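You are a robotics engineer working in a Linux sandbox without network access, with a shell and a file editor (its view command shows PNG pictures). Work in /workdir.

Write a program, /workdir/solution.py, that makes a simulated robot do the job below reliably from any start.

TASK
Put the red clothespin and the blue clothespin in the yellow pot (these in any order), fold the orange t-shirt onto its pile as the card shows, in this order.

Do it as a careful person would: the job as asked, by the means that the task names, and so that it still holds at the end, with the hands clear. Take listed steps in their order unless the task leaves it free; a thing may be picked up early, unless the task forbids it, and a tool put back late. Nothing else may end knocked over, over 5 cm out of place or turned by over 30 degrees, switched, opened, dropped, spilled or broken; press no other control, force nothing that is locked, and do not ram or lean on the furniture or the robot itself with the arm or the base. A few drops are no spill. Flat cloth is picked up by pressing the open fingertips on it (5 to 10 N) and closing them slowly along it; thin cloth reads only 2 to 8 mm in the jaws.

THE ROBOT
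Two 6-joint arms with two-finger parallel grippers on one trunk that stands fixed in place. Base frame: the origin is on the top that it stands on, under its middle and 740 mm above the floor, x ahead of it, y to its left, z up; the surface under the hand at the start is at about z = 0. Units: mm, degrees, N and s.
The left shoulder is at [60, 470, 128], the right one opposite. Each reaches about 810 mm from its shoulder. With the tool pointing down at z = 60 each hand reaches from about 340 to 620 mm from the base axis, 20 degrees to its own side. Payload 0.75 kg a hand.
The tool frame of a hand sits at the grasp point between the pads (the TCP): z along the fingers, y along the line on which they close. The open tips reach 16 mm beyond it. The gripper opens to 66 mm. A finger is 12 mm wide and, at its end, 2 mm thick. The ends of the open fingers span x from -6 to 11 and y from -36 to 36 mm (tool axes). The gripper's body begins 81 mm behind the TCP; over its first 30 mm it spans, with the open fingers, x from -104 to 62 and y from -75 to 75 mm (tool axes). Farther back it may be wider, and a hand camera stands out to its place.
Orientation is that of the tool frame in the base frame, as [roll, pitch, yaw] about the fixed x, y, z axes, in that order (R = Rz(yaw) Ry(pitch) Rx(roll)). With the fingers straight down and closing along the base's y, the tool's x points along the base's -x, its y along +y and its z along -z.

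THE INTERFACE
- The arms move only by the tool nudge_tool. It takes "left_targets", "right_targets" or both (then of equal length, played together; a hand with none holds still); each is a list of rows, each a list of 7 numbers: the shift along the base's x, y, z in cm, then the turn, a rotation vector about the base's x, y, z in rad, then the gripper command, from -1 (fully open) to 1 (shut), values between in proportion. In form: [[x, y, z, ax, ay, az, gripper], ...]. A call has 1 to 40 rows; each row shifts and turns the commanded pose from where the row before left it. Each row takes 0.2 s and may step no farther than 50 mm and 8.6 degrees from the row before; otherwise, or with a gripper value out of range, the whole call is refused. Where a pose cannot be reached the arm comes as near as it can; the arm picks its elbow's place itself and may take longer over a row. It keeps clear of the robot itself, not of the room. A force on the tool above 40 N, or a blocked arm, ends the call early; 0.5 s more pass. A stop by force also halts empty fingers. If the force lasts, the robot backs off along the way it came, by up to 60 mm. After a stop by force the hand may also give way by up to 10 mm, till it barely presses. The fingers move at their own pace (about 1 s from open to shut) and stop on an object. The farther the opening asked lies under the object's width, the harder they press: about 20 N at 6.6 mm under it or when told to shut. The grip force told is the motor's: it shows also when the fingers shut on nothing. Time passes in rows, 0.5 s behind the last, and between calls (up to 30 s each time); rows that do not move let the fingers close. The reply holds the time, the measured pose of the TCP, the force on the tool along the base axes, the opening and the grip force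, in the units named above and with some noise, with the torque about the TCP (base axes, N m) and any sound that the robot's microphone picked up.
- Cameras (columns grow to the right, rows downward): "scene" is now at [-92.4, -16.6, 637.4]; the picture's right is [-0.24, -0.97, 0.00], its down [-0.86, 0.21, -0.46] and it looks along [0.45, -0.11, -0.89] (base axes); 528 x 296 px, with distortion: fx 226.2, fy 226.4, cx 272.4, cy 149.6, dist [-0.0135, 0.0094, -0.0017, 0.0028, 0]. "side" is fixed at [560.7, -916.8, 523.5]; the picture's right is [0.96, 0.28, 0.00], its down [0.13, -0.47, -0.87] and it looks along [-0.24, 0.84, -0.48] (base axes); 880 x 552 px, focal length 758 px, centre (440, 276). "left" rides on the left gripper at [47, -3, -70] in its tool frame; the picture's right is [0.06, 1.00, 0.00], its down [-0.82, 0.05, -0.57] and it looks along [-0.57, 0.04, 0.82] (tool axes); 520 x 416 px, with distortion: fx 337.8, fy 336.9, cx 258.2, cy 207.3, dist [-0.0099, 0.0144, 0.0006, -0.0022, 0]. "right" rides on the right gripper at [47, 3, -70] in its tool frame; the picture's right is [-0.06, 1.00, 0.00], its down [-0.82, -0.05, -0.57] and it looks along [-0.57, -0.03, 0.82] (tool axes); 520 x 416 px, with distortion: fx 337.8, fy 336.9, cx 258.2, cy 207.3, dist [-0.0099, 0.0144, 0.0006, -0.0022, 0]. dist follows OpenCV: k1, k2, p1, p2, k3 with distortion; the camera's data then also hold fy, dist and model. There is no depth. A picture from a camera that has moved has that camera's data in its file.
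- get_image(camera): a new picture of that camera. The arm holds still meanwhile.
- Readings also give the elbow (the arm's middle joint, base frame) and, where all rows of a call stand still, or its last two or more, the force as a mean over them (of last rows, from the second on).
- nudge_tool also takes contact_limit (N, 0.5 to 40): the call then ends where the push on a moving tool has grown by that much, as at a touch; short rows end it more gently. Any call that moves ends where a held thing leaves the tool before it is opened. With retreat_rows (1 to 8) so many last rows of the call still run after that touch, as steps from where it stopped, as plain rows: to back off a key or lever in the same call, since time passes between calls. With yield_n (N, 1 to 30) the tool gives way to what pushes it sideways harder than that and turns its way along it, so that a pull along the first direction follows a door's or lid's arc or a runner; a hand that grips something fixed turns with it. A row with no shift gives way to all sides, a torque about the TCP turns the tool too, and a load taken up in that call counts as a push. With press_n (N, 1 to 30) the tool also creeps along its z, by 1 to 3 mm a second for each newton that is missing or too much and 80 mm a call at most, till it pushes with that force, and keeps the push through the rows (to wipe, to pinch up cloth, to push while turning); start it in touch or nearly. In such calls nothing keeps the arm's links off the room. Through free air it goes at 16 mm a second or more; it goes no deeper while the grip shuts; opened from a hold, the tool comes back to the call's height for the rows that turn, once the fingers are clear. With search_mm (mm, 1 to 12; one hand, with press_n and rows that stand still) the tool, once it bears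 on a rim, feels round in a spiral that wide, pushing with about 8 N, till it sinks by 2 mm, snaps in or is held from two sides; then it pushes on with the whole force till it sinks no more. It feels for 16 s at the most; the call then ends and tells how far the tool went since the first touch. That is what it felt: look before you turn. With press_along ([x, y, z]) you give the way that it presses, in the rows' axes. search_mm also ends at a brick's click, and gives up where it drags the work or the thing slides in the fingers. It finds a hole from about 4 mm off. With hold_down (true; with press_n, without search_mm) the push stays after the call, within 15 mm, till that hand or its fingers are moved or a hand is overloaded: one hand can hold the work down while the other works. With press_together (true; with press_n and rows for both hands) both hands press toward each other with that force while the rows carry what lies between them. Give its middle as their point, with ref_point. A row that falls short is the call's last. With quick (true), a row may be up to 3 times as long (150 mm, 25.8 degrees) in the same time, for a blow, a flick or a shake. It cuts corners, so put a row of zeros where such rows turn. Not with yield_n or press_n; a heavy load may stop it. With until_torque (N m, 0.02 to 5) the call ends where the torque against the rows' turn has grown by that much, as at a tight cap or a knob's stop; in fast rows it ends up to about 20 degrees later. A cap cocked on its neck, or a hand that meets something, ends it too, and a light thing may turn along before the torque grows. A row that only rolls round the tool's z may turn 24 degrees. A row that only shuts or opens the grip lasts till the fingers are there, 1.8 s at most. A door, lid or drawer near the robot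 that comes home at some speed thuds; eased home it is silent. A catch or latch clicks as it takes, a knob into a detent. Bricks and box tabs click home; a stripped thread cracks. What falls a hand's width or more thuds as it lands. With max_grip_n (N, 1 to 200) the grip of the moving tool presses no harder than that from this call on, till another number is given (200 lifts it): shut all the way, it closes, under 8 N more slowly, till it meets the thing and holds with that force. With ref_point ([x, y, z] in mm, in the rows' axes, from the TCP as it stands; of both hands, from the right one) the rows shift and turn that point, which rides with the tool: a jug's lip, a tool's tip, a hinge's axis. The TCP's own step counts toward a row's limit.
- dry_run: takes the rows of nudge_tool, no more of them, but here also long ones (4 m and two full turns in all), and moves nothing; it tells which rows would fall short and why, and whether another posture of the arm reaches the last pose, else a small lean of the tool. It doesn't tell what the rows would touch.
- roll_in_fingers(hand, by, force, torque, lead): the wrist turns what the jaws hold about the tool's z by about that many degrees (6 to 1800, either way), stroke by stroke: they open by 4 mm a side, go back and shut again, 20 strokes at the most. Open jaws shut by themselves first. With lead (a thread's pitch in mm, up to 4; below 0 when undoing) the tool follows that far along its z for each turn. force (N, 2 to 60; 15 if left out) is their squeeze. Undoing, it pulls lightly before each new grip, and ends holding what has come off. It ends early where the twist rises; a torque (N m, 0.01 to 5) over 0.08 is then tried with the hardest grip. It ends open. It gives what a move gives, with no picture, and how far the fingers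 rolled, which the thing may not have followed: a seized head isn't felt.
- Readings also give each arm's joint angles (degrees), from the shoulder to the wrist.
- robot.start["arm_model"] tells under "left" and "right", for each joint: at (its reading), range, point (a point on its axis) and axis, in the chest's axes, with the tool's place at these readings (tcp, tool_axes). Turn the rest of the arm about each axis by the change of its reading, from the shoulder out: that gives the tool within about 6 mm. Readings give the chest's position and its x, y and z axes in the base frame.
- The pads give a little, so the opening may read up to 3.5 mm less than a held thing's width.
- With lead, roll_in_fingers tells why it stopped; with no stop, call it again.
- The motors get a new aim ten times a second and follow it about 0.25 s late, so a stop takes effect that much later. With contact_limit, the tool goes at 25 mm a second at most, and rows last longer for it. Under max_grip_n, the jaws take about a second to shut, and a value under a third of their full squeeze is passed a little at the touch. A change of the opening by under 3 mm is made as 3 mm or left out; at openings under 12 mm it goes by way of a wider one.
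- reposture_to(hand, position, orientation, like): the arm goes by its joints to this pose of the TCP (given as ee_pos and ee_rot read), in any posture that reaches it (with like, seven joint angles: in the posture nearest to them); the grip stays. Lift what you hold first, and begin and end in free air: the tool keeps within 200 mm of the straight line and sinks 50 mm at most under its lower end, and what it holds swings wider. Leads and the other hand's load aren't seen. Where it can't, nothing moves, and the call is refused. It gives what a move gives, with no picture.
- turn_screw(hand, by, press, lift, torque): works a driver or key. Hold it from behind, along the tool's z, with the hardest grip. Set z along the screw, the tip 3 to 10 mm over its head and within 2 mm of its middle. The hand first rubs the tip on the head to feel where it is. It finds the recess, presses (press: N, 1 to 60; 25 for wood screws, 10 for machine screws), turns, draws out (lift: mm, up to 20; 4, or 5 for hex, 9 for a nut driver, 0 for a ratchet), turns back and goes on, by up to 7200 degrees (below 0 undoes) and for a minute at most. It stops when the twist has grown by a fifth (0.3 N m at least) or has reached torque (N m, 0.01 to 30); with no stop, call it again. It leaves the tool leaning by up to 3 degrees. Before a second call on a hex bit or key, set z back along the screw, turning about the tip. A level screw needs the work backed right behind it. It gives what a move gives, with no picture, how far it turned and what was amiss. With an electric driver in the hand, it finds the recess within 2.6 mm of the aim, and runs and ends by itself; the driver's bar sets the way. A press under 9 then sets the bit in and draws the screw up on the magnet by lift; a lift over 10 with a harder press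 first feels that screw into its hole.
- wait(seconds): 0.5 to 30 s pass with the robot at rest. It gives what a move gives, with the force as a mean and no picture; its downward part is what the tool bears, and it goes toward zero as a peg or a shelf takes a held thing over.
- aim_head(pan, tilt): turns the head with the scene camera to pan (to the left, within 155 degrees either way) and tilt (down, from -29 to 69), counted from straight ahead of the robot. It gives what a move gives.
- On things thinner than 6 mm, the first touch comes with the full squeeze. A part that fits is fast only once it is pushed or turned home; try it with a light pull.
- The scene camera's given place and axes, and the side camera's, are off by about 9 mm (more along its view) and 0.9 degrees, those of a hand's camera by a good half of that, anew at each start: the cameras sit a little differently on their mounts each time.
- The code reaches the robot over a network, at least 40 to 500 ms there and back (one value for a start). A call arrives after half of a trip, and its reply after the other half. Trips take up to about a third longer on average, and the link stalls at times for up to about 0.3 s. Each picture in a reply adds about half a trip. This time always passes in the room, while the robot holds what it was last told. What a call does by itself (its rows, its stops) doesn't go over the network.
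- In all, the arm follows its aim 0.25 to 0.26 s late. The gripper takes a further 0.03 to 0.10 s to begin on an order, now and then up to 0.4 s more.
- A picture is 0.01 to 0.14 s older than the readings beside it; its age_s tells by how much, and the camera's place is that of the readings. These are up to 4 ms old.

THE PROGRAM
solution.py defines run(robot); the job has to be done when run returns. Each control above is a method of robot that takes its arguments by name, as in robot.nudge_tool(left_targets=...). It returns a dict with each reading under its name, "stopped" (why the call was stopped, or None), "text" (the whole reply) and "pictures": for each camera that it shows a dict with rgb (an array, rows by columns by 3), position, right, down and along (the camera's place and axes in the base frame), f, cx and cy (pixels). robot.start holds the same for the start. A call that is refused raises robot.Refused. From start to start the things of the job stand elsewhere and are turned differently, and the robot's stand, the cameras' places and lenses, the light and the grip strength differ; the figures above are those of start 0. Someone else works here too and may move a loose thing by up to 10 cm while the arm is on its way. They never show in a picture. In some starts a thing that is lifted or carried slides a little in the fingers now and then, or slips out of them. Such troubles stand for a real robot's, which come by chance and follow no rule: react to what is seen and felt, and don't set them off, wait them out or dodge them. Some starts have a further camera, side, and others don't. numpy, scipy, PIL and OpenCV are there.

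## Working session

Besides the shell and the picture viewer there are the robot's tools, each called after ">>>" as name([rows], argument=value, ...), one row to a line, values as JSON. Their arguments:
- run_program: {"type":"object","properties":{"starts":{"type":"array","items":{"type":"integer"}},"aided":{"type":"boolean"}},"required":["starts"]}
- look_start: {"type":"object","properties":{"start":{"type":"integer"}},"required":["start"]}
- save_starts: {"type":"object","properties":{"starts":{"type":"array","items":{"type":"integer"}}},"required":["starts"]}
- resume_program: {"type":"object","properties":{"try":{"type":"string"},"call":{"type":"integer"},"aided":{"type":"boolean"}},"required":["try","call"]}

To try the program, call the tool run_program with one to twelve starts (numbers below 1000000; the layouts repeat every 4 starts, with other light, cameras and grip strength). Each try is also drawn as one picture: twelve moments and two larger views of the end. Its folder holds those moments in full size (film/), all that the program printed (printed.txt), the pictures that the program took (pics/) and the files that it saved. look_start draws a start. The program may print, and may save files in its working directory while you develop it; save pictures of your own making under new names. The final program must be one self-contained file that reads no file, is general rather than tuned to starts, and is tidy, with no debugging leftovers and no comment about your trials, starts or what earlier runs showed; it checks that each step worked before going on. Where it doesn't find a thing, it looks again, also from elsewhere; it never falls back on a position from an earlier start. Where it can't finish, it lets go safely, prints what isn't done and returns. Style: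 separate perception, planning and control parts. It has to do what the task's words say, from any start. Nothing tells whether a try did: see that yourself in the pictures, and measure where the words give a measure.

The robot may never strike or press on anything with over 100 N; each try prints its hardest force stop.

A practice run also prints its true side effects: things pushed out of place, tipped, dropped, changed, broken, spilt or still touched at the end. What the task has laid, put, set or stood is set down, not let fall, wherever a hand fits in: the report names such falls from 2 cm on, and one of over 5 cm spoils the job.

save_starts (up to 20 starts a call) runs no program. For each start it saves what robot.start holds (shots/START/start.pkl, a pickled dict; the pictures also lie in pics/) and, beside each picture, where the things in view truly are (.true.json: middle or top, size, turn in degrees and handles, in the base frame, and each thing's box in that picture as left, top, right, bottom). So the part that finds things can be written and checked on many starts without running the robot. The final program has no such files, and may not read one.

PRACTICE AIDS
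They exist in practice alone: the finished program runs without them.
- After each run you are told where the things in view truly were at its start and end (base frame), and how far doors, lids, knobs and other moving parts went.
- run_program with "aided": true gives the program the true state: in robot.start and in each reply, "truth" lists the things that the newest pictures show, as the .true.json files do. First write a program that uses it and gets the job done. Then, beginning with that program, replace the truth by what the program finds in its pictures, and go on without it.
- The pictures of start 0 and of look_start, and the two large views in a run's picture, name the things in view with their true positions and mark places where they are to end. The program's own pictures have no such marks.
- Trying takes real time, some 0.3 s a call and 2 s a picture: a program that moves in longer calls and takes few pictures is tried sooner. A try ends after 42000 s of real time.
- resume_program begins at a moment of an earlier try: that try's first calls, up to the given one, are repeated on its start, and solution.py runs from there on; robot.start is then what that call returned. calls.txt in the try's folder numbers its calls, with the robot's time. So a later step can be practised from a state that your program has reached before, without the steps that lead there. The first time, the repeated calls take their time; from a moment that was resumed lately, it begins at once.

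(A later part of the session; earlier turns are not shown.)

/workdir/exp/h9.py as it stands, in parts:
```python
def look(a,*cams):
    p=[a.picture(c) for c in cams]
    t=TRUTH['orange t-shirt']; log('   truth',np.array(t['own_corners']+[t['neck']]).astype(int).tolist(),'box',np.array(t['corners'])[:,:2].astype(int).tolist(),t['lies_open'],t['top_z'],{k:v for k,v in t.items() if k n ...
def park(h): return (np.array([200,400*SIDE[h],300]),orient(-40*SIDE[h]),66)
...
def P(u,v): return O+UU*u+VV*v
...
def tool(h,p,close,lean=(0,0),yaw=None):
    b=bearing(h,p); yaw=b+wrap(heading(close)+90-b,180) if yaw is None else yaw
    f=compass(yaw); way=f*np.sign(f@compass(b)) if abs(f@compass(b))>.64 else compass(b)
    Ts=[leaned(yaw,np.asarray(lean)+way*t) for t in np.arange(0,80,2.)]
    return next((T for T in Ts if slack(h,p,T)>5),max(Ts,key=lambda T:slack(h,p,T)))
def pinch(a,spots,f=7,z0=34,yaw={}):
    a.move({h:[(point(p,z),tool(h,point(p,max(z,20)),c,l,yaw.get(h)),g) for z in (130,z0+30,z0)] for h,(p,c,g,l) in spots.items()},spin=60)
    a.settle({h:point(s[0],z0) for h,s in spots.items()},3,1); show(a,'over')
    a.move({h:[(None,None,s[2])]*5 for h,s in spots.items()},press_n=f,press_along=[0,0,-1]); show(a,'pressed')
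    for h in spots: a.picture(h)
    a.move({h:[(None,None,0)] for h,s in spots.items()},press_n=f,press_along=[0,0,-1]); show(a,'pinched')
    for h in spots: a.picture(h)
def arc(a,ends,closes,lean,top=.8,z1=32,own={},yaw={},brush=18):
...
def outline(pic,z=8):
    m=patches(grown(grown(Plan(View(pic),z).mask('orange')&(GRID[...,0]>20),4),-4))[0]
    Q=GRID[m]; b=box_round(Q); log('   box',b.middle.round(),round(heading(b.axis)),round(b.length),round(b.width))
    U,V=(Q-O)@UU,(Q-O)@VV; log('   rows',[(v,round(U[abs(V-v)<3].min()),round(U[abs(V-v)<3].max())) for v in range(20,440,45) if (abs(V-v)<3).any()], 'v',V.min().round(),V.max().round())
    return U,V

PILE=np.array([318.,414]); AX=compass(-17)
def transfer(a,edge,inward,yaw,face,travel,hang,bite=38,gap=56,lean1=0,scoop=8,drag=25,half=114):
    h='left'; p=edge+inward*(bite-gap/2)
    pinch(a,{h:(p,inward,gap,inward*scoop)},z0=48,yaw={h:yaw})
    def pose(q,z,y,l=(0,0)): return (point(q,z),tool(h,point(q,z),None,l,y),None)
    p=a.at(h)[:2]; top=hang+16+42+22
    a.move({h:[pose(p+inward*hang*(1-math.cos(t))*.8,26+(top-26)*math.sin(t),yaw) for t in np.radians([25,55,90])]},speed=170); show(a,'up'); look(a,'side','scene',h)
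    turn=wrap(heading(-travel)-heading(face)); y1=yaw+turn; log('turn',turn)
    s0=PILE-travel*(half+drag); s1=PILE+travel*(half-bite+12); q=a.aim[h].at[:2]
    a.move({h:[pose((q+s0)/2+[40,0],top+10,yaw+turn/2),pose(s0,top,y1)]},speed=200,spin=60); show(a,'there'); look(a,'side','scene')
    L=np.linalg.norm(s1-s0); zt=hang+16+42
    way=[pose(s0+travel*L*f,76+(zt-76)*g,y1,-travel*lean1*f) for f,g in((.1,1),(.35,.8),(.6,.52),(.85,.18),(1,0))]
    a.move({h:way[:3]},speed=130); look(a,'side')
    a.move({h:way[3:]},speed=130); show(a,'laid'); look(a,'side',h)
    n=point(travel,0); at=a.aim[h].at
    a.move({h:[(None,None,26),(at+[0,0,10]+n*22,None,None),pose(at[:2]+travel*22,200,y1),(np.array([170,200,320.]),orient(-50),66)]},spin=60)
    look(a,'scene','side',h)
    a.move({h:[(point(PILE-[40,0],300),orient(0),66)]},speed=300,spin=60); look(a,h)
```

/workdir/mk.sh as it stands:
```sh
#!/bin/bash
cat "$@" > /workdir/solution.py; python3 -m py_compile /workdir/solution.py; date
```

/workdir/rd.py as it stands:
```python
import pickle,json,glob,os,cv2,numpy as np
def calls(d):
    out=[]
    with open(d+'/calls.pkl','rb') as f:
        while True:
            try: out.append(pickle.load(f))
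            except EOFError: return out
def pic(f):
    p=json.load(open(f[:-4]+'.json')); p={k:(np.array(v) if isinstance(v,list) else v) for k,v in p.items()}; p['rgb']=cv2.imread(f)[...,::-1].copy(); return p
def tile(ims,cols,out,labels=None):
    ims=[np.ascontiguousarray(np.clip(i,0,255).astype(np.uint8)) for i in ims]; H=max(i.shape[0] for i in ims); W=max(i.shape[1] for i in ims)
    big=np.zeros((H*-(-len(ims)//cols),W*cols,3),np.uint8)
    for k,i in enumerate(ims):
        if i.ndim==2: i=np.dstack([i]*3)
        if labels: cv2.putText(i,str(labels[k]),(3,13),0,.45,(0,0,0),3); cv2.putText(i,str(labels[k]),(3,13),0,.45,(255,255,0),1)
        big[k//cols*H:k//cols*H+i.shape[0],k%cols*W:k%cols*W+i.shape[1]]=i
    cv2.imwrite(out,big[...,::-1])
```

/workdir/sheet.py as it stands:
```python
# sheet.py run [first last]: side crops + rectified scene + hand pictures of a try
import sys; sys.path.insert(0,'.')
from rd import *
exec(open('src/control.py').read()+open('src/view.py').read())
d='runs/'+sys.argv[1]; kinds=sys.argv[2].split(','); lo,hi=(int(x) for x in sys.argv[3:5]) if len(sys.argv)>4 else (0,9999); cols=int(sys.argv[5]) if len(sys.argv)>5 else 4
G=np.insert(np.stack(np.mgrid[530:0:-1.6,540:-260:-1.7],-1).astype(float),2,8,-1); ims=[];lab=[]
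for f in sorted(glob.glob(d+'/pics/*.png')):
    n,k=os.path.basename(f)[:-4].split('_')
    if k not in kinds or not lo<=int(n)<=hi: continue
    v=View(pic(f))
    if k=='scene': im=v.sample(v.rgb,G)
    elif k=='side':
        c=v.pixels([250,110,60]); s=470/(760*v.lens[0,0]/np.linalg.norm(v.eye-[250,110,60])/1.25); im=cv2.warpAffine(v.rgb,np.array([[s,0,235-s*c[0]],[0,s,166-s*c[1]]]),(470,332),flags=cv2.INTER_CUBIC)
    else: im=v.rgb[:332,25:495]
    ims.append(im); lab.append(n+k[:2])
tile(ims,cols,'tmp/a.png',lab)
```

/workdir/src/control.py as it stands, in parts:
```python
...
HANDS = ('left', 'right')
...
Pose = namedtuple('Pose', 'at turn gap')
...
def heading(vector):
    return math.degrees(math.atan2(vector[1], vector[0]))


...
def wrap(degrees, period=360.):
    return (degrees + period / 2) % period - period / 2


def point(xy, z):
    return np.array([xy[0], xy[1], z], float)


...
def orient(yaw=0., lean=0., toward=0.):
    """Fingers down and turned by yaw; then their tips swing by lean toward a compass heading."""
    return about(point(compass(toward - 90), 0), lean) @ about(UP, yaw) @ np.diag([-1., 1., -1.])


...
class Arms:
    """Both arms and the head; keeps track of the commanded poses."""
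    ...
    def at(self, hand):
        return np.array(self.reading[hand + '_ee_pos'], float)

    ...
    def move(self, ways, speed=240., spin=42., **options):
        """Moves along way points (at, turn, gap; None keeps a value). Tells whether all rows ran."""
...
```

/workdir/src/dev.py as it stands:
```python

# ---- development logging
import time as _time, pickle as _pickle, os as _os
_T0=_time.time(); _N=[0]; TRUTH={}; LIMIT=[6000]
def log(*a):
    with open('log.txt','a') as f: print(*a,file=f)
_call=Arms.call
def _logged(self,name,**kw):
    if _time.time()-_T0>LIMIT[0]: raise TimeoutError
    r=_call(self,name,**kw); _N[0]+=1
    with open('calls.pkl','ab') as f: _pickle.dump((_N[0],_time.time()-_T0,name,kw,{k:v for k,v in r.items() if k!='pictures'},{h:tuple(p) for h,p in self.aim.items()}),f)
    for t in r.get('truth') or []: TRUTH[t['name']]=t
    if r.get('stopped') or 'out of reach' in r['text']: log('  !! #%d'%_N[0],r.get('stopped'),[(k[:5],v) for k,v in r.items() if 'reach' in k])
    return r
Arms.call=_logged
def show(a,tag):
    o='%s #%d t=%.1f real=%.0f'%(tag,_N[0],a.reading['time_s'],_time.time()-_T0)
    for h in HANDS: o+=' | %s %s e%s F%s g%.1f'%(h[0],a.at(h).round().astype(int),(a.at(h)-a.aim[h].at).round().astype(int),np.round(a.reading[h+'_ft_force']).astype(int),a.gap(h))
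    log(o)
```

View /workdir/tmp/a.png

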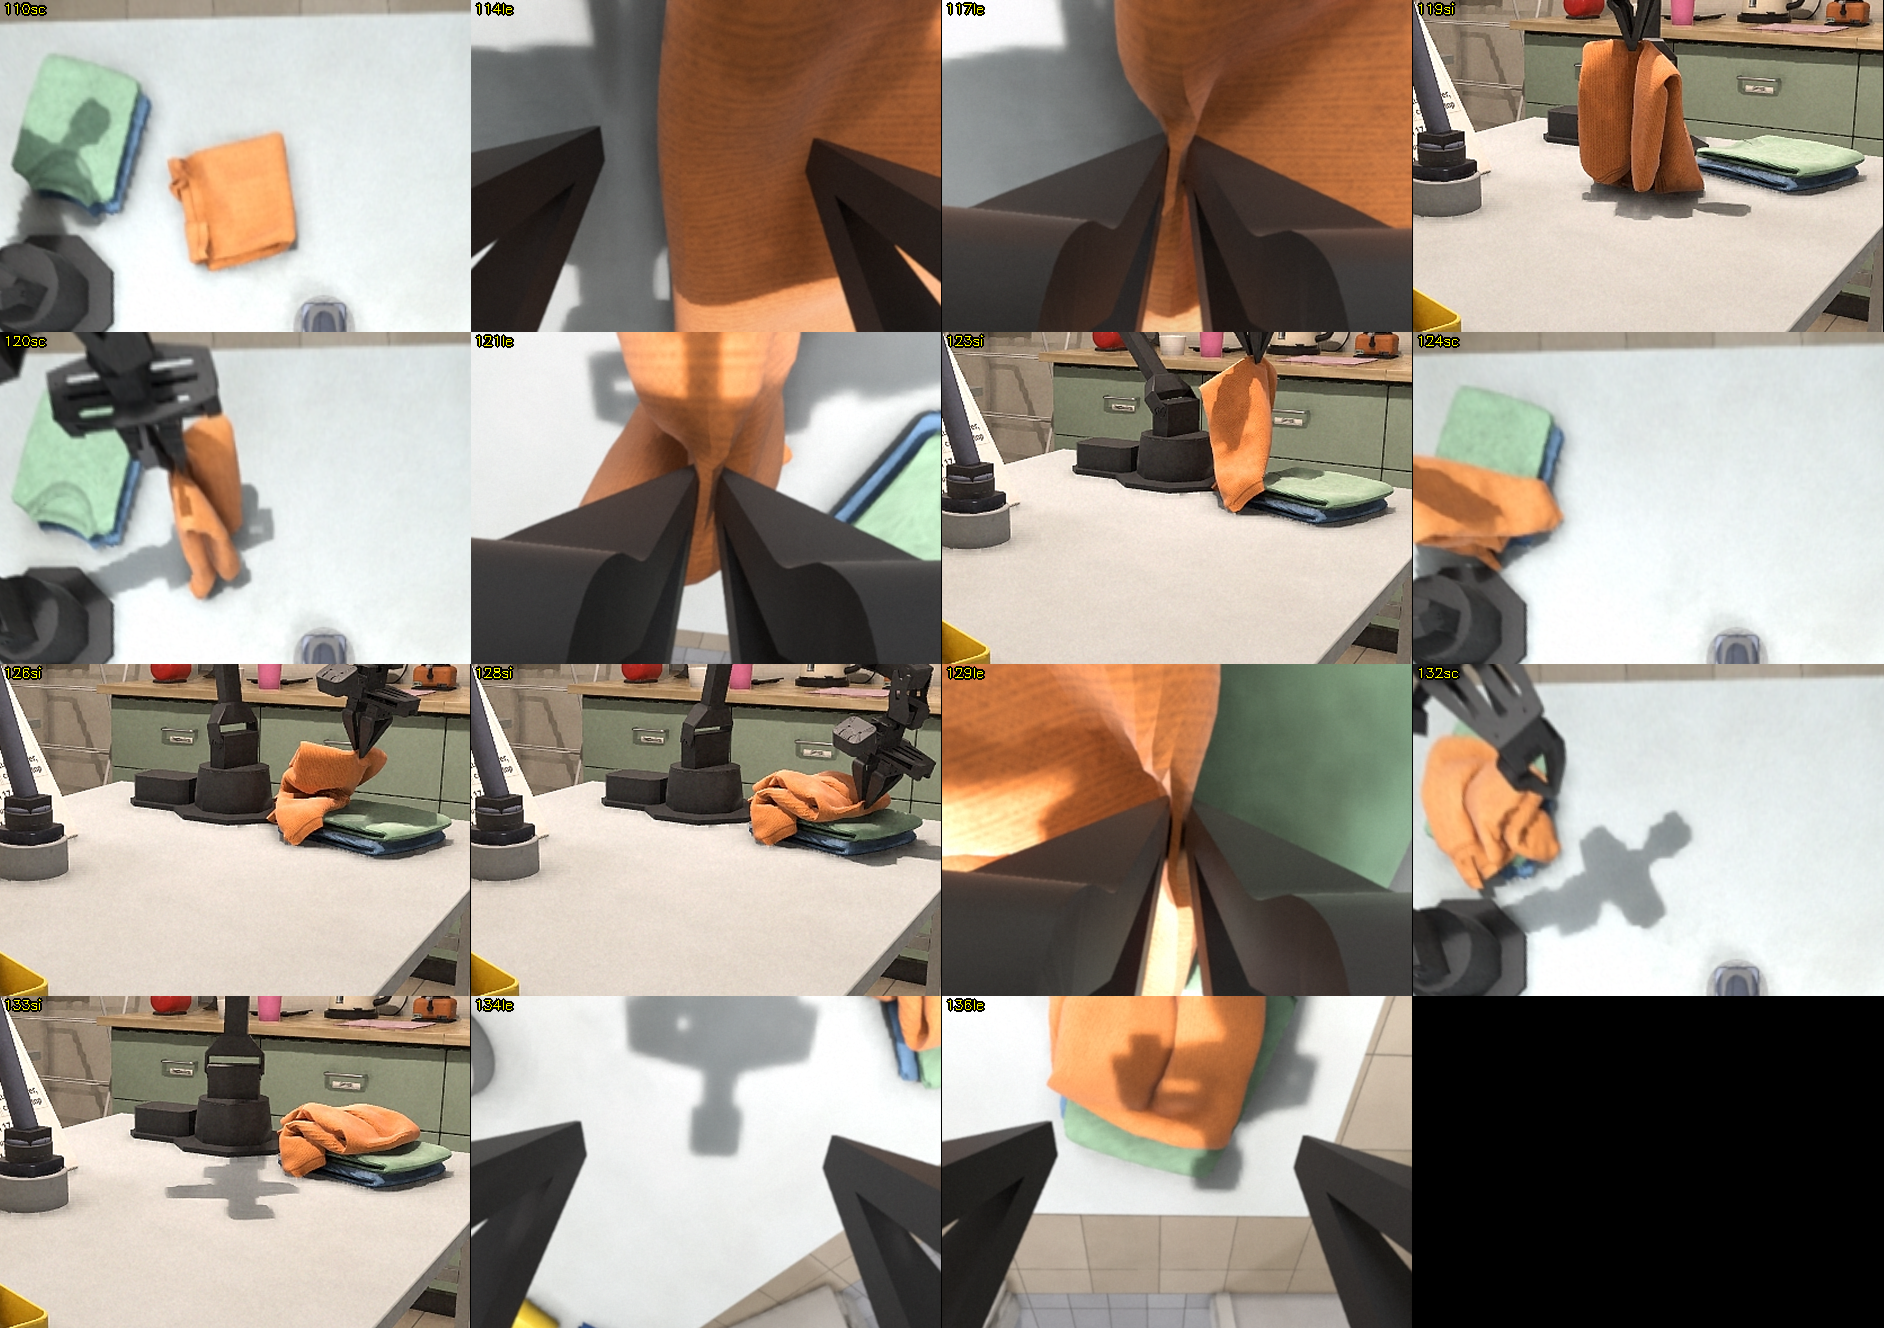

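```bash
cd /workdir
python3 - <<'E'
s=open('/workdir/exp/h9.py').read()
i=s.index("def transfer(")
s=s[:i]+'''def transfer(a,edge,inward,yaw,face,travel,hang,bite=38,gap=56,lean1=0,scoop=8,half=114):
    h='left'; p=edge+inward*(bite-gap/2)
    pinch(a,{h:(p,inward,gap,inward*scoop)},z0=48,yaw={h:yaw})
    def pose(q,z,y,l=(0,0)): return (point(q,z),tool(h,point(q,z),None,l,y),None)
    p=a.at(h)[:2]; top=hang+16+42+35
    a.move({h:[pose(p+inward*hang*(1-math.cos(t))*.8,26+(top-26)*math.sin(t),yaw) for t in np.radians([25,55,90])]},speed=170); show(a,'up'); look(a,'side','scene')
    turn=wrap(heading(-travel)-heading(face)); y1=yaw+turn; log('turn',turn)
    e=PILE-travel*half; s0=e-travel*35; q=a.aim[h].at[:2]; zt=hang+16+42-6
    a.move({h:[pose((q+s0)/2+[40,0],top,yaw+turn/2),pose(s0,top,y1),pose(s0,zt,y1)]},speed=200,spin=60); show(a,'there'); look(a,'side','scene')
    L=2*half-22
    way=[pose(e+travel*L*math.sin(t),78+(zt-78)*math.cos(t),y1,-travel*lean1*math.sin(t)**2) for t in np.radians([0,15,30,45,60,75,90])]
    a.move({h:way[:4]},speed=130); look(a,'side')
    a.move({h:way[4:]},speed=130); show(a,'laid'); look(a,'side',h)
    n=point(travel,0); at=a.aim[h].at
    a.move({h:[(None,None,30),(at+[0,0,10]+n*25,None,None),pose(at[:2]+travel*25,200,y1),(np.array([150,120,320.]),orient(-70),66)]},spin=60)
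    look(a,'scene','side')
    a.move({h:[(point(PILE+[60,0],300),orient(0),66)]},speed=300,spin=60); look(a,h)
'''
open('/workdir/exp/h9.py','w').write(s)
E
cat > exp/e12.py <<'E'
def go(robot):
    a=Arms(robot); no=np.zeros(2)
    a.aim={h:Pose(*park(h)) for h in HANDS}
    lo,hi=-82,84
    own={'left':-UU*8,'right':UU*8}
    pinch(a,{'left':(P(hi-12,0),UU,50,own['left']),'right':(P(lo+12,12),UU,50,own['right'])},z0=38)
    U,V=outline(arc(a,{'left':P(hi-6,292),'right':P(lo+8,292)},{h:UU for h in HANDS},0,.75,50,own),15)
    a.move({'left':[(None,)*3]})
    e=abs(V-V.min()-25)<8; u=(U[e].min()+U[e].max())/2; v0=V[abs(U-u)<20].min()+6
    transfer(a,P(u,v0),VV,9,-VV,AX,413-v0-5,lean1=30)
    a.move({'left':[(None,)*3]})
E
./mk.sh src/control.py src/view.py src/see.py src/dev.py exp/h9.py exp/e12.py
```

```text
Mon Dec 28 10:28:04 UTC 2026
```

>>> resume_program(try="012_start9", call=66, aided=true)

```text
start 9: the program ran to its end; ended at 145 s after 41 calls; force stops 0; side effects: none; picture: runs/015_start9/film.png
truly, at the start (base frame, mm): red clothespin middle [408.0, -382.0, 9.0], turned 75.0 degrees; yellow pot top [251.0, -377.0, 4.0], turned 71.0 degrees; blue clothespin middle [385.0, -325.0, 9.0], turned 90.0 degrees; orange t-shirt middle [284.0, -12.0, 34.0], its own corners (two of the hem, then the upper outer ends) [[278.0, -53.0, 1.0], [258.0, -3.0, 2.0], [277.0, 103.0, 1.0], [343.0, -50.0, 1.0]], the middle of its top edge [276.0, 24.0, 44.0], 18% lying open; folded green t-shirt middle [318.0, 414.0, 31.0], turned 73.0 degrees; folded blue t-shirt middle [308.0, 412.0, 10.0], turned 70.0 degrees; pot middle [251.0, -377.0, 20.0], turned 71.0 degrees
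truly, at the end (base frame, mm): red clothespin middle [408.0, -382.0, 9.0], turned 75.0 degrees; blue clothespin middle [385.0, -325.0, 9.0], turned 90.0 degrees; orange t-shirt middle [211.0, 99.0, 12.0], its own corners (two of the hem, then the upper outer ends) [[176.0, 99.0, 34.0], [232.0, 180.0, 26.0], [188.0, 119.0, 16.0], [219.0, 163.0, 6.0]], the middle of its top edge [195.0, 224.0, 2.0], 30% lying open; folded green t-shirt middle [318.0, 414.0, 31.0], turned 73.0 degrees; folding card middle [-159.0, -24.0, 133.0], turned 90.0 degrees; folded blue t-shirt middle [308.0, 412.0, 10.0], turned 70.0 degrees
truly, parts that move: green mailer front wall turns from 90 (shut) to 0 (open) degrees: 0 at the start, 0 to 0 on the way, 0 at the end
```

```bash
cd /workdir; cat runs/015_start9/log.txt; python3 sheet.py 015_start9 scene,side,left,right 0 128 4; sed -n '67,$p' runs/015_start9/calls.txt | tr '\n' ';'
```

```text
over #2 t=105.8 real=63 | l [ 312 -176   33] e[  0   8 -19] F[-9 17  1] g50.0 | r [ 174 -186   35] e[ 3  0 -3] F[1 1 3] g50.0
pressed #3 t=107.5 real=89 | l [ 313 -178   24] e[0 0 0] F[ 3 -4  4] g50.0 | r [ 174 -186   20] e[0 0 0] F[1 1 3] g50.0
pinched #6 t=110.4 real=140 | l [ 312 -183   23] e[0 0 0] F[ 3 -5  9] g2.2 | r [ 174 -187   19] e[0 0 0] F[ 0 -2  7] g3.3
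   truth [[194, -61, 114], [254, -29, 123], [190, 115, 40], [219, 162, 6], [195, 224, 2]] box [[320, -28], [284, 230], [99, 201], [145, -66]] 0.36 139.0 {}
folded #11 t=115.9 real=242 | l [271 114  40] e[ -3   1 -10] F[ 2 -6  1] g2.2 | r [129  87  41] e[ 6 -3 -9] F[ -1 -13   2] g3.3
   truth [[175, 80, 27], [238, 126, 45], [189, 119, 13], [219, 163, 6], [195, 224, 2]] box [[317, 15], [284, 230], [99, 200], [133, -6]] 0.3 54.0 {}
  !! #15 None [('right', 'row 5 (row 5: the arm is stretched; short by 34.0 mm and 0.0 degrees)')]
   truth [[176, 99, 34], [232, 180, 26], [188, 119, 16], [219, 163, 6], [195, 224, 2]] box [[318, 15], [284, 230], [95, 196], [134, -7]] 0.3 57.0 {}
   box [138.  39.] -67 131 55
   rows [(200, -84, -36), (245, -85, -60), (290, -88, -54)] v 179.0 301.0
  !! #19 None [('left ', 'row 7 (row 7: the arm would meet the other arm; short by 5.0 mm and 2.0 degrees)')]
  !! #20 None [('left ', 'row 1 (row 1: the arm would meet the other arm; short by 35.0 mm and 0.0 degrees)')]
over #20 t=123.3 real=331 | l [180  20 141] e[0 0 0] F[-1 12 -3] g55.9 | r [107 104 123] e[-5  1 -1] F[-1 -3  0] g15.5
  !! #21 None [('left ', "row 1 (row 1: the arm would meet the robot's body; short by 0.0 mm and 0.0 degrees)")]
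pressed #21 t=124.2 real=333 | l [180  20 141] e[0 0 0] F[-1  6  0] g55.9 | r [107 104 123] e[-5  1 -1] F[-1 -3  1] g15.5
pinched #23 t=125.8 real=338 | l [180  20 140] e[0 0 0] F[-1  8 -2] g0.0 | r [107 105 123] e[-5  1 -1] F[-1 -3  0] g15.5
  !! #25 None [('left ', 'row 1 (row 1: the arm would meet the other arm; short by 9.0 mm and 7.0 degrees)')]
up #25 t=126.9 real=342 | l [179  19 140] e[0 0 0] F[1 2 1] g0.0 | r [107 105 123] e[-5  1 -1] F[-1 -2  1] g15.5
   truth [[176, 99, 34], [232, 180, 26], [188, 119, 16], [219, 163, 6], [195, 224, 2]] box [[318, 15], [284, 230], [95, 196], [134, -7]] 0.3 57.0 {}
turn -115.91603673826478
there #28 t=131.3 real=354 | l [173 454 284] e[-3 -3  9] F[ 2 -2  5] g0.0 | r [108 105 123] e[-4  1 -1] F[ 0 -2  1] g15.5
   truth [[176, 99, 34], [232, 180, 26], [188, 119, 16], [219, 163, 6], [195, 224, 2]] box [[318, 15], [284, 230], [95, 196], [134, -7]] 0.3 57.0 {}
   truth [[176, 99, 34], [232, 180, 26], [188, 119, 16], [219, 163, 6], [195, 224, 2]] box [[318, 15], [284, 230], [95, 196], [134, -7]] 0.3 57.0 {}
laid #33 t=137.0 real=369 | l [402 384  85] e[-4 -3  7] F[-1  1  3] g0.0 | r [108 105 122] e[-4  1 -1] F[ 0 -2  1] g15.5
   truth [[176, 99, 34], [232, 180, 26], [188, 119, 16], [219, 163, 6], [195, 224, 2]] box [[318, 15], [284, 230], [95, 196], [134, -7]] 0.3 57.0 {}
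  !! #36 stopped in row 14 (left hand): the arm was blocked (arm near the other arm); the commanded pose is now the measured one []
   truth [[176, 99, 34], [232, 180, 26], [188, 119, 16], [219, 163, 6], [195, 224, 2]] box [[318, 15], [284, 230], [95, 196], [134, -7]] 0.3 57.0 {}
   truth [[176, 99, 34], [232, 180, 26], [188, 119, 16], [219, 163, 6], [195, 224, 2]] box [[318, 15], [284, 230], [95, 196], [134, -7]] 0.3 57.0 {}
67 105.0 s nudge_tool;68 105.8 s nudge_tool;69 107.5 s nudge_tool;70 107.6 s get_image;71 107.9 s get_image;72 110.4 s nudge_tool;73 110.5 s get_image;74 110.8 s get_image;75 113.4 s nudge_tool;76 113.5 s get_image;77 115.9 s nudge_tool;78 116.0 s get_image;79 116.2 s get_image;80 116.5 s get_image;81 118.4 s nudge_tool;82 118.5 s get_image;83 118.7 s get_image;84 120.4 s nudge_tool;85 122.5 s nudge_tool;86 123.3 s nudge_tool;87 124.2 s nudge_tool;88 124.3 s get_image;89 125.8 s nudge_tool;90 126.0 s get_image;91 126.9 s nudge_tool;92 127.1 s get_image;93 127.4 s get_image;94 131.3 s nudge_tool;95 131.4 s get_image;96 131.7 s get_image;97 134.7 s nudge_tool;98 134.8 s get_image;99 137.0 s nudge_tool;100 137.1 s get_image;101 137.4 s get_image;102 141.3 s nudge_tool;103 141.4 s get_image;104 141.7 s get_image;105 143.8 s nudge_tool;106 143.9 s get_image;107 144.9 s nudge_tool;
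```

View /workdir/tmp/a.png

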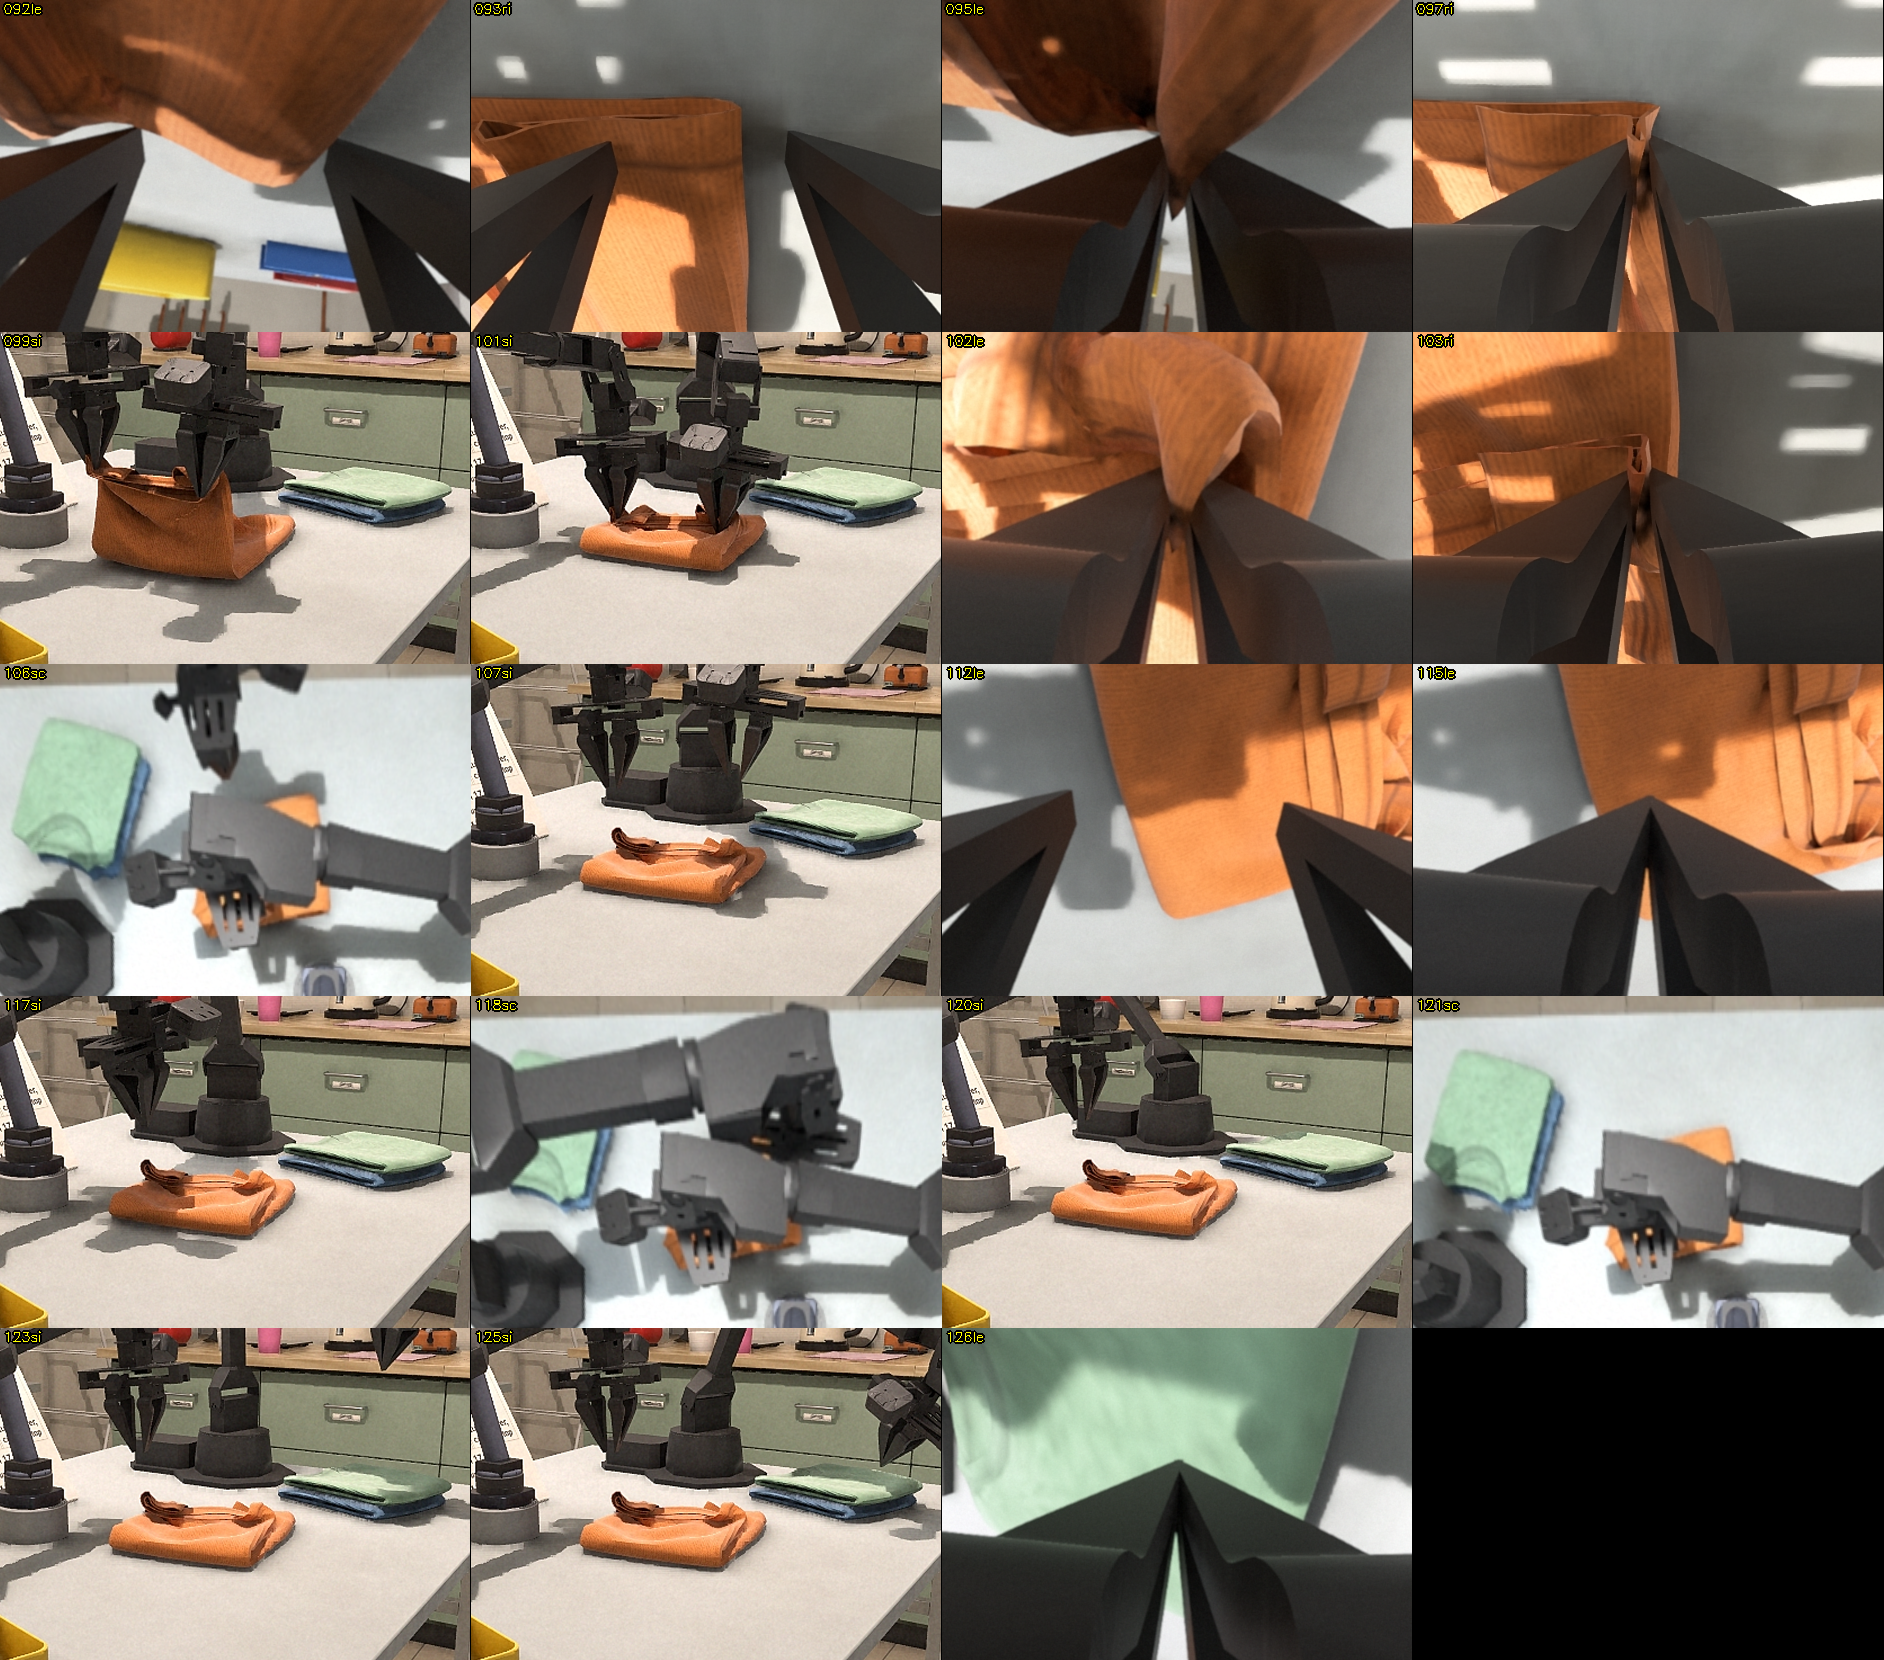

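```bash
cd /workdir
cp src/control.py src/control_old.py; cat > src/control.py <<'E'
import math
from collections import namedtuple

import cv2
import numpy as np
from scipy.optimize import least_squares
from scipy.spatial.transform import Rotation

# ---------------------------------------------------------------- geometry

UP = np.array([0., 0., 1.])


def norm(vector):
    return float(np.linalg.norm(vector))


def unit(vector):
    return np.asarray(vector, float) / max(norm(vector), 1e-9)


def heading(vector):
    return math.degrees(math.atan2(vector[1], vector[0]))


def compass(degrees):
    return np.array([math.cos(math.radians(degrees)), math.sin(math.radians(degrees))])


def turned(vector):
    """A level direction, turned a quarter to the left."""
    return np.array([-vector[1], vector[0]])


def wrap(degrees, period=360.):
    return (degrees + period / 2) % period - period / 2


def point(xy, z):
    return np.array([xy[0], xy[1], z], float)


def spun(vector):
    """The matrix of a rotation vector."""
    return cv2.Rodrigues(np.asarray(vector, float))[0]


def twist_between(first, second):
    return Rotation.from_matrix(second @ first.T).as_rotvec()


# ---------------------------------------------------------------- the arms' reach

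HANDS = ('left', 'right')
SIDE = {'left': 1., 'right': -1.}
OTHER = {'left': 'right', 'right': 'left'}
SHOULDER = {hand: np.array([60., 470. * SIDE[hand], 128.]) for hand in HANDS}
UPPER_ARM, FOREARM, HAND = 306., 300., 216.
TIP = 16.           # the fingertips lie this far beyond the TCP
OPENING = 66.
ROW_TIME = 0.2

Pose = namedtuple('Pose', 'at turn gap', defaults=(None,) * 3)    # at: the point between the fingertips


def leaned(turn, lean):
    """Swings the fingertips toward a level vector, by as many degrees as it is long."""
    return spun(point(-turned(lean), 0) * math.pi / 180) @ turn


def orient(yaw=0., lean=(0., 0.)):
    """Fingers down, closing across the heading yaw; then leaned."""
    return leaned(spun(UP * math.radians(yaw)) @ np.diag([-1., 1., -1.]), lean)


def outward(hand, at):
    return unit(np.asarray(at)[:2] - SHOULDER[hand][:2])


def joints(hand, at, turn):
    """Elbow-up joint angles: base, shoulder, elbow, forearm roll, wrist pitch, tool roll."""
    wrist = at - HAND * turn[:, 2] - SHOULDER[hand]
    span = norm(wrist)
    if not 150 < span < UPPER_ARM + FOREARM - 4:
        return None
    line = math.atan2(math.hypot(*wrist[:2]), wrist[2])
    upper = line - math.acos((UPPER_ARM ** 2 + span ** 2 - FOREARM ** 2) / (2 * UPPER_ARM * span))
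    fore = line + math.acos((FOREARM ** 2 + span ** 2 - UPPER_ARM ** 2) / (2 * FOREARM * span))
    base = heading(wrist)
    ahead = compass(base)
    forearm = np.array([point(ahead * math.cos(fore), -math.sin(fore)), point(turned(ahead), 0),
                        point(ahead * math.sin(fore), math.cos(fore))])
    tool = forearm @ turn
    shoulder = math.degrees(upper) - 11.3
    return np.array([base, shoulder, math.degrees(fore) - shoulder, heading((tool[0, 2], -tool[1, 2])),
                     math.degrees(math.acos(min(1., max(-1., tool[2, 2])))), heading((-tool[2, 0], -tool[2, 1]))])


def slack(hand, at, turn):
    """Degrees left before a joint's end, a straight elbow or a straight wrist."""
    angles = joints(hand, at, turn)
    if angles is None:
        return -90.
    _, shoulder, elbow, roll, pitch, spin = angles
    return min(70 - shoulder, shoulder + 100, elbow - 34, 170 - elbow, 160 - abs(roll),
               pitch - 14, 125 - pitch, 175 - abs(spin))


def reaching(hand, at, turn, way=None):
    """The turn, leaned along a way no farther than the arm needs to get there."""
    way = outward(hand, at) if way is None else way
    best, most = turn, slack(hand, at, turn)
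    for degrees in [*range(2, 100, 2), *range(-2, -40, -2)]:
        if most > 5:
            break
        tried = leaned(turn, way * degrees)
        left = slack(hand, at, tried)
        if left > most + .5:
            best, most = tried, left
    return best


def yaw_for(hand, at, closing):
    """The yaw at which the jaws close along a direction, with the wrist least rolled."""
    ahead = heading(outward(hand, at))
    return ahead + wrap(heading(closing) + 90 - ahead, 180)


def stance(hand, at, yaw, lean=(0., 0.), gap=None):
    """A pose within reach; what lean the reach asks for keeps both fingertips level, if it can."""
    at = np.asarray(at, float)
    share = compass(yaw) @ outward(hand, at)
    way = compass(yaw) * np.sign(share) if abs(share) > .7 else None
    return Pose(at, reaching(hand, at, orient(yaw, lean), way), gap)


# ---------------------------------------------------------------- control

class Trouble(Exception):
    """A step that did not work."""


class Arms:
    """Both arms and the head; keeps track of the commanded poses."""

    def __init__(self, robot):
        self.robot = robot
        self.reading = robot.start
        self.head = tuple(robot.start['head pan, tilt'])
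        self.aim = {hand: Pose(self.at(hand), self.turn(hand), OPENING if self.gap(hand) > 55 else 0.)
                    for hand in HANDS}

    def turn(self, hand):
        return Rotation.from_euler('xyz', self.reading[hand + '_ee_rot'], degrees=True).as_matrix()

    def at(self, hand):
        return np.array(self.reading[hand + '_ee_pos'], float) + TIP * self.turn(hand)[:, 2]

    def gap(self, hand):
        return self.reading[hand + '_finger_gap']

    def call(self, name, **arguments):
        reply = getattr(self.robot, name)(**arguments)
        if 'left_ee_pos' in reply:
            self.reading = reply
        return reply

    def picture(self, camera):
        return self.call('get_image', camera=camera)['pictures'][camera]

    def face(self, pan, tilt):
        if max(abs(pan - self.head[0]), abs(tilt - self.head[1])) > 1:
            self.call('aim_head', pan=float(pan), tilt=float(tilt))
            self.head = (pan, tilt)

    @staticmethod
    def leg(starts, goals, speed, spin):
        """The poses, one row apart, by which the hands reach their goals together."""
        def between(hand, part):
            start, goal = starts[hand], goals[hand]
            at = start.at + (goal.at - start.at) * part
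            turn = spun(twist_between(start.turn, goal.turn) * part) @ start.turn
            return Pose(at, reaching(hand, at, turn) if part else turn, goal.gap)

        def rows(old, new):
            step = new.at - old.at - TIP * (new.turn - old.turn)[:, 2]
            return max(norm(step) / speed, math.degrees(norm(twist_between(old.turn, new.turn))) / spin) / ROW_TIME

        fine = 3 * math.ceil(max(1e-3, *(rows(starts[hand], goals[hand]) for hand in goals)))
        path = [{hand: between(hand, part) for hand in goals} for part in np.linspace(0, 1, fine + 1)]
        spent = np.cumsum([0] + [max(1e-6, *(rows(old[hand], new[hand]) for hand in goals))
                                 for old, new in zip(path, path[1:])])
        count = math.ceil(spent[-1] - 1e-3) or 1
        poses = []
        for place in np.interp(np.arange(1, count + 1) / count, spent / spent[-1], range(fine + 1)):
            index = min(int(place), fine - 1)
            old, new, part = path[index], path[index + 1], place - index
            poses.append({hand: Pose(old[hand].at + (new[hand].at - old[hand].at) * part,
                                     spun(twist_between(old[hand].turn, new[hand].turn) * part) @ old[hand].turn,
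                                     new[hand].gap) for hand in goals})
        return poses

    def move(self, ways, speed=240., spin=42., **options):
        """Moves through lists of poses (a None keeps that value). Tells whether all rows ran."""
        if speed > 240 or spin > 42:
            options['quick'] = True
        poses = [{hand: self.aim[hand] for hand in ways}]
        for index in range(max(map(len, ways.values()))):
            goals = {hand: Pose(*(old if new is None else new for old, new in
                                  zip(poses[-1][hand], way[index] if index < len(way) else Pose())))
                     for hand, way in ways.items()}
            poses += self.leg(poses[-1], goals, speed, spin)
        return all(self.play(poses[first:first + 40], options) for first in range(1, len(poses), 40))

    def settle(self, goals, within=3.):
        """Takes out what the soft joints leave between the fingertips and their goals."""
        misses = {hand: goal - self.at(hand) for hand, goal in goals.items()}
        ways = {hand: [Pose(self.aim[hand].at + np.clip(miss, -25, 25))]
                for hand, miss in misses.items() if np.abs(miss).max() > within}
        return not ways or self.move(ways)

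    def play(self, poses, options):
        targets = {}
        for hand in poses[0]:
            track = [self.aim[hand]] + [pose[hand] for pose in poses]
            targets[hand + '_targets'] = [
                [*((new.at - old.at - TIP * (new.turn - old.turn)[:, 2]) / 10).tolist(),
                 *twist_between(old.turn, new.turn).tolist(), float(np.clip(1 - 2 * new.gap / OPENING, -1, 1))]
                for old, new in zip(track, track[1:])]
        reply = self.call('nudge_tool', **targets, **options)
        whole = not reply['stopped'] and 'out of reach' not in reply['text']
        for hand, pose in poses[-1].items():
            self.aim[hand] = pose
            if not whole:
                self.aim[hand] = Pose(self.at(hand), self.turn(hand), pose.gap)
            elif 'press_n' in options:
                self.aim[hand] = Pose(self.at(hand), self.turn(hand), pose.gap)
        return whole
E
cat > tmp/t.py <<'E'
import numpy as np,time
old={}; exec(open('src/control_old.py').read(),old); exec(open('src/control.py').read())
r=np.random.default_rng(0)
for i in range(5):
    T=orient(r.uniform(-90,90),r.normal(size=2)*20); at=np.array([300,100,100.])+r.normal(size=3)*50
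    print(joints('left',at,T).round(1),old['joints']('left',at-16*T[:,2],T).round(1))
print(orient(0,(20,0))[:,2],old['orient'](0,20,0)[:,2])
t=time.time(); p=Arms.leg({'right':Pose(np.array([200,-400,300.]),orient(40),66)},{'right':Pose(np.array([300,180,30.]),orient(70),66)},240,42); print(len(p),time.time()-t)
for q in p: print(q['right'].at.round(),q['right'].turn[:,2].round(2),round(slack('right',*q['right'][:2])))
E
python3 tmp/t.py; python3 - <<'E'
import sys; sys.path.insert(0,'/workdir')
from rd import *
for c in calls('/workdir/runs/015_start9'):
    if c[0] in (3,6,11,15): print(c[4]['text'][:900],'\n')
E
```

```text
[-60.2  32.9  60.8  -4.1  98.8  84.6] [-60.2  32.9  60.8  -4.1  98.8  84.6]
[-72.9   6.  107.7 -18.5  48.5 102.2] [-72.9   6.  107.7 -18.5  48.5 102.2]
[-54.4   9.5 107.2  24.4  47.7 104.7] [-54.4   9.5 107.2  24.4  47.7 104.7]
[-59.6  21.2  81.7 -18.3  65.1  29.5] [-59.6  21.2  81.7 -18.3  65.1  29.5]
[-61.    8.1 100.7   6.5  57.4  78.9] [-61.    8.1 100.7   6.5  57.4  78.9]
[ 0.34202014  0.         -0.93969262] [ 3.42020143e-01  2.09426937e-17 -9.39692621e-01]
15 0.009086847305297852
[ 207. -359.  281.] [ 0.  0. -1.] 19
[ 214. -317.  261.] [ 0.  0. -1.] 25
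[ 221. -276.  242.] [ 0.  0. -1.] 30
[ 229. -235.  223.] [ 0.  0. -1.] 34
[ 236. -193.  204.] [ 0.  0. -1.] 37
[ 243. -152.  184.] [ 0.  0. -1.] 40
[ 250. -110.  165.] [ 0.  0. -1.] 41
[257. -69. 146.] [ 0.  0. -1.] 41
[264. -28. 127.] [ 0.  0. -1.] 34
[271.  14. 107.] [ 0.  0. -1.] 21
[278.  51.  90.] [ 0.02  0.04 -1.  ] 9
[283.  83.  75.] [ 0.06  0.16 -0.99] 10
[289. 118.  59.] [ 0.11  0.27 -0.96] 8
[295. 153.  43.] [ 0.14  0.38 -0.91] 5
[300. 180.  30.] [ 0.18  0.5  -0.85] 8
time_s: 107.5
left_ee_pos: [313.3, -178.4, 24.4]
left_ee_rot: [-170.1, 36.6, 102.8]
left_ft_force: [2.9, -3.9, 4.3]
left_mean force: [-0.59, 1.51, 2.56]
left_ft_torque: [0.21, 0.03, 0.0]
left_finger_gap: 50.0
left_gripper_force: 0.1
left_joint angles: [63.7, 60.5, 0.0, 37.6, 23.2, 50.5, -26.6]
left_elbow: [189.2, 210.3, 224.0]
right_ee_pos: [174.0, -186.3, 20.4]
right_ee_rot: [-171.8, -0.3, -81.2]
right_ft_force: [0.7, 0.7, 2.6]
right_mean force: [0.72, 0.64, 2.95]
right_ft_torque: [-0.08, 0.05, 0.05]
right_finger_gap: 50.0
right_gripper_force: 0.1
right_joint angles: [73.0, 3.0, 0.0, 130.4, -11.0, 43.8, -18.1]
right_elbow: [81.9, -398.0, 424.1]
left joints allow a turn about the tool's z of: [140.0, -200.0]
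right joints allow a turn about the tool's z of: [190.0, -150.0]
chest position: [-0.0, 0.0, 128.2]
chest axes: [[1.0, 0.0, 0.0], [0.0, 1.0, 0.0], [0.0, 0.0, 1.0]]
head pan, tilt: [0 

time_s: 110.4
left_ee_pos: [311.5, -183.4, 23.0]
left_ee_rot: [-170.0, 37.9, 102.9]
left_ft_force: [2.9, -5.0, 8.7]
left_ft_torque: [0.15, 0.06, -0.01]
left_finger_gap: 2.2
left_gripper_force: 29.1
left_joint angles: [63.9, 60.9, 0.0, 37.5, 24.0, 49.0, -27.3]
left_elbow: [187.9, 208.8, 222.2]
right_ee_pos: [174.0, -186.6, 19.2]
right_ee_rot: [-171.7, -0.5, -81.0]
right_ft_force: [-0.1, -1.9, 7.4]
right_ft_torque: [-0.04, -0.09, 0.05]
right_finger_gap: 3.3
right_gripper_force: 29.5
right_joint angles: [73.1, 3.3, 0.0, 130.5, -11.2, 43.6, -18.1]
right_elbow: [81.9, -397.0, 423.9]
left joints allow a turn about the tool's z of: [140.0, -200.0]
right joints allow a turn about the tool's z of: [190.0, -150.0]
chest position: [-0.0, 0.0, 128.2]
chest axes: [[1.0, 0.0, 0.0001], [0.0, 1.0, -0.0001], [-0.0001, 0.0001, 1.0]]
head pan, tilt: [0.0, 59.9] 

time_s: 115.9
left_ee_pos: [270.6, 114.4, 40.3]
left_ee_rot: [-171.4, -1.2, 98.4]
left_ft_force: [1.5, -5.6, 0.9]
left_ft_torque: [0.13, 0.02, 0.11]
left_finger_gap: 2.2
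left_gripper_force: 28.7
left_joint angles: [55.9, 22.0, 0.0, 97.2, 7.9, 65.9, -29.2]
left_elbow: [154.0, 331.1, 384.0]
right_ee_pos: [129.3, 87.3, 41.2]
right_ee_rot: [-172.2, -1.2, -81.3]
right_ft_force: [-1.1, -13.0, 1.9]
right_ft_torque: [-0.06, 0.01, 0.08]
right_finger_gap: 3.3
right_gripper_force: 29.1
right_joint angles: [85.7, 47.9, 0.0, 51.0, -7.9, 80.7, -11.9]
right_elbow: [80.0, -208.1, 284.9]
left joints allow a turn about the tool's z of: [140.0, -200.0]
right joints allow a turn about the tool's z of: [180.0, -160.0]
chest position: [-0.0, 0.0, 128.2]
chest axes: [[1.0, 0.0, 0.0], [0.0, 1.0, 0.0], [0.0, 0.0, 1.0]]
head pan, tilt: [0.0, 59.9] 

time_s: 118.4
left_ee_pos: [278.7, 136.6, 149.2]
left_ee_rot: [-171.0, -2.1, 97.9]
left_ft_force: [-0.8, -0.5, -3.6]
left_ft_torque: [-0.1, -0.02, -0.09]
left_finger_gap: 16.3
left_gripper_force: 0.1
left_joint angles: [53.3, 13.0, 0.0, 88.6, 6.8, 84.6, -29.7]
left_elbow: [135.0, 369.0, 407.0]
right_ee_pos: [112.3, 103.8, 123.6]
right_ee_rot: [-172.4, -0.9, -81.7]
right_ft_force: [-0.3, -5.3, 0.4]
right_ft_torque: [0.06, 0.04, -0.04]
right_finger_gap: 15.5
right_gripper_force: 0.1
right_joint angles: [87.4, 58.4, 0.0, 14.7, -8.0, 106.2, -13.2]
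right_elbow: [73.1, -183.0, 233.9]
right hand out of reach, approached as far as the arm can: row 5 (row 5: the arm is stretched; short by 34.0 mm and 0.0 degrees)
left joints allow a turn about the tool's z of: [140.0, -200.0]
right joints allow a turn about the tool's z of: [190.0, -160.0]
chest position: [-0.0, 0.0, 128.2]
chest axes: [[1.0, 0.0 
```

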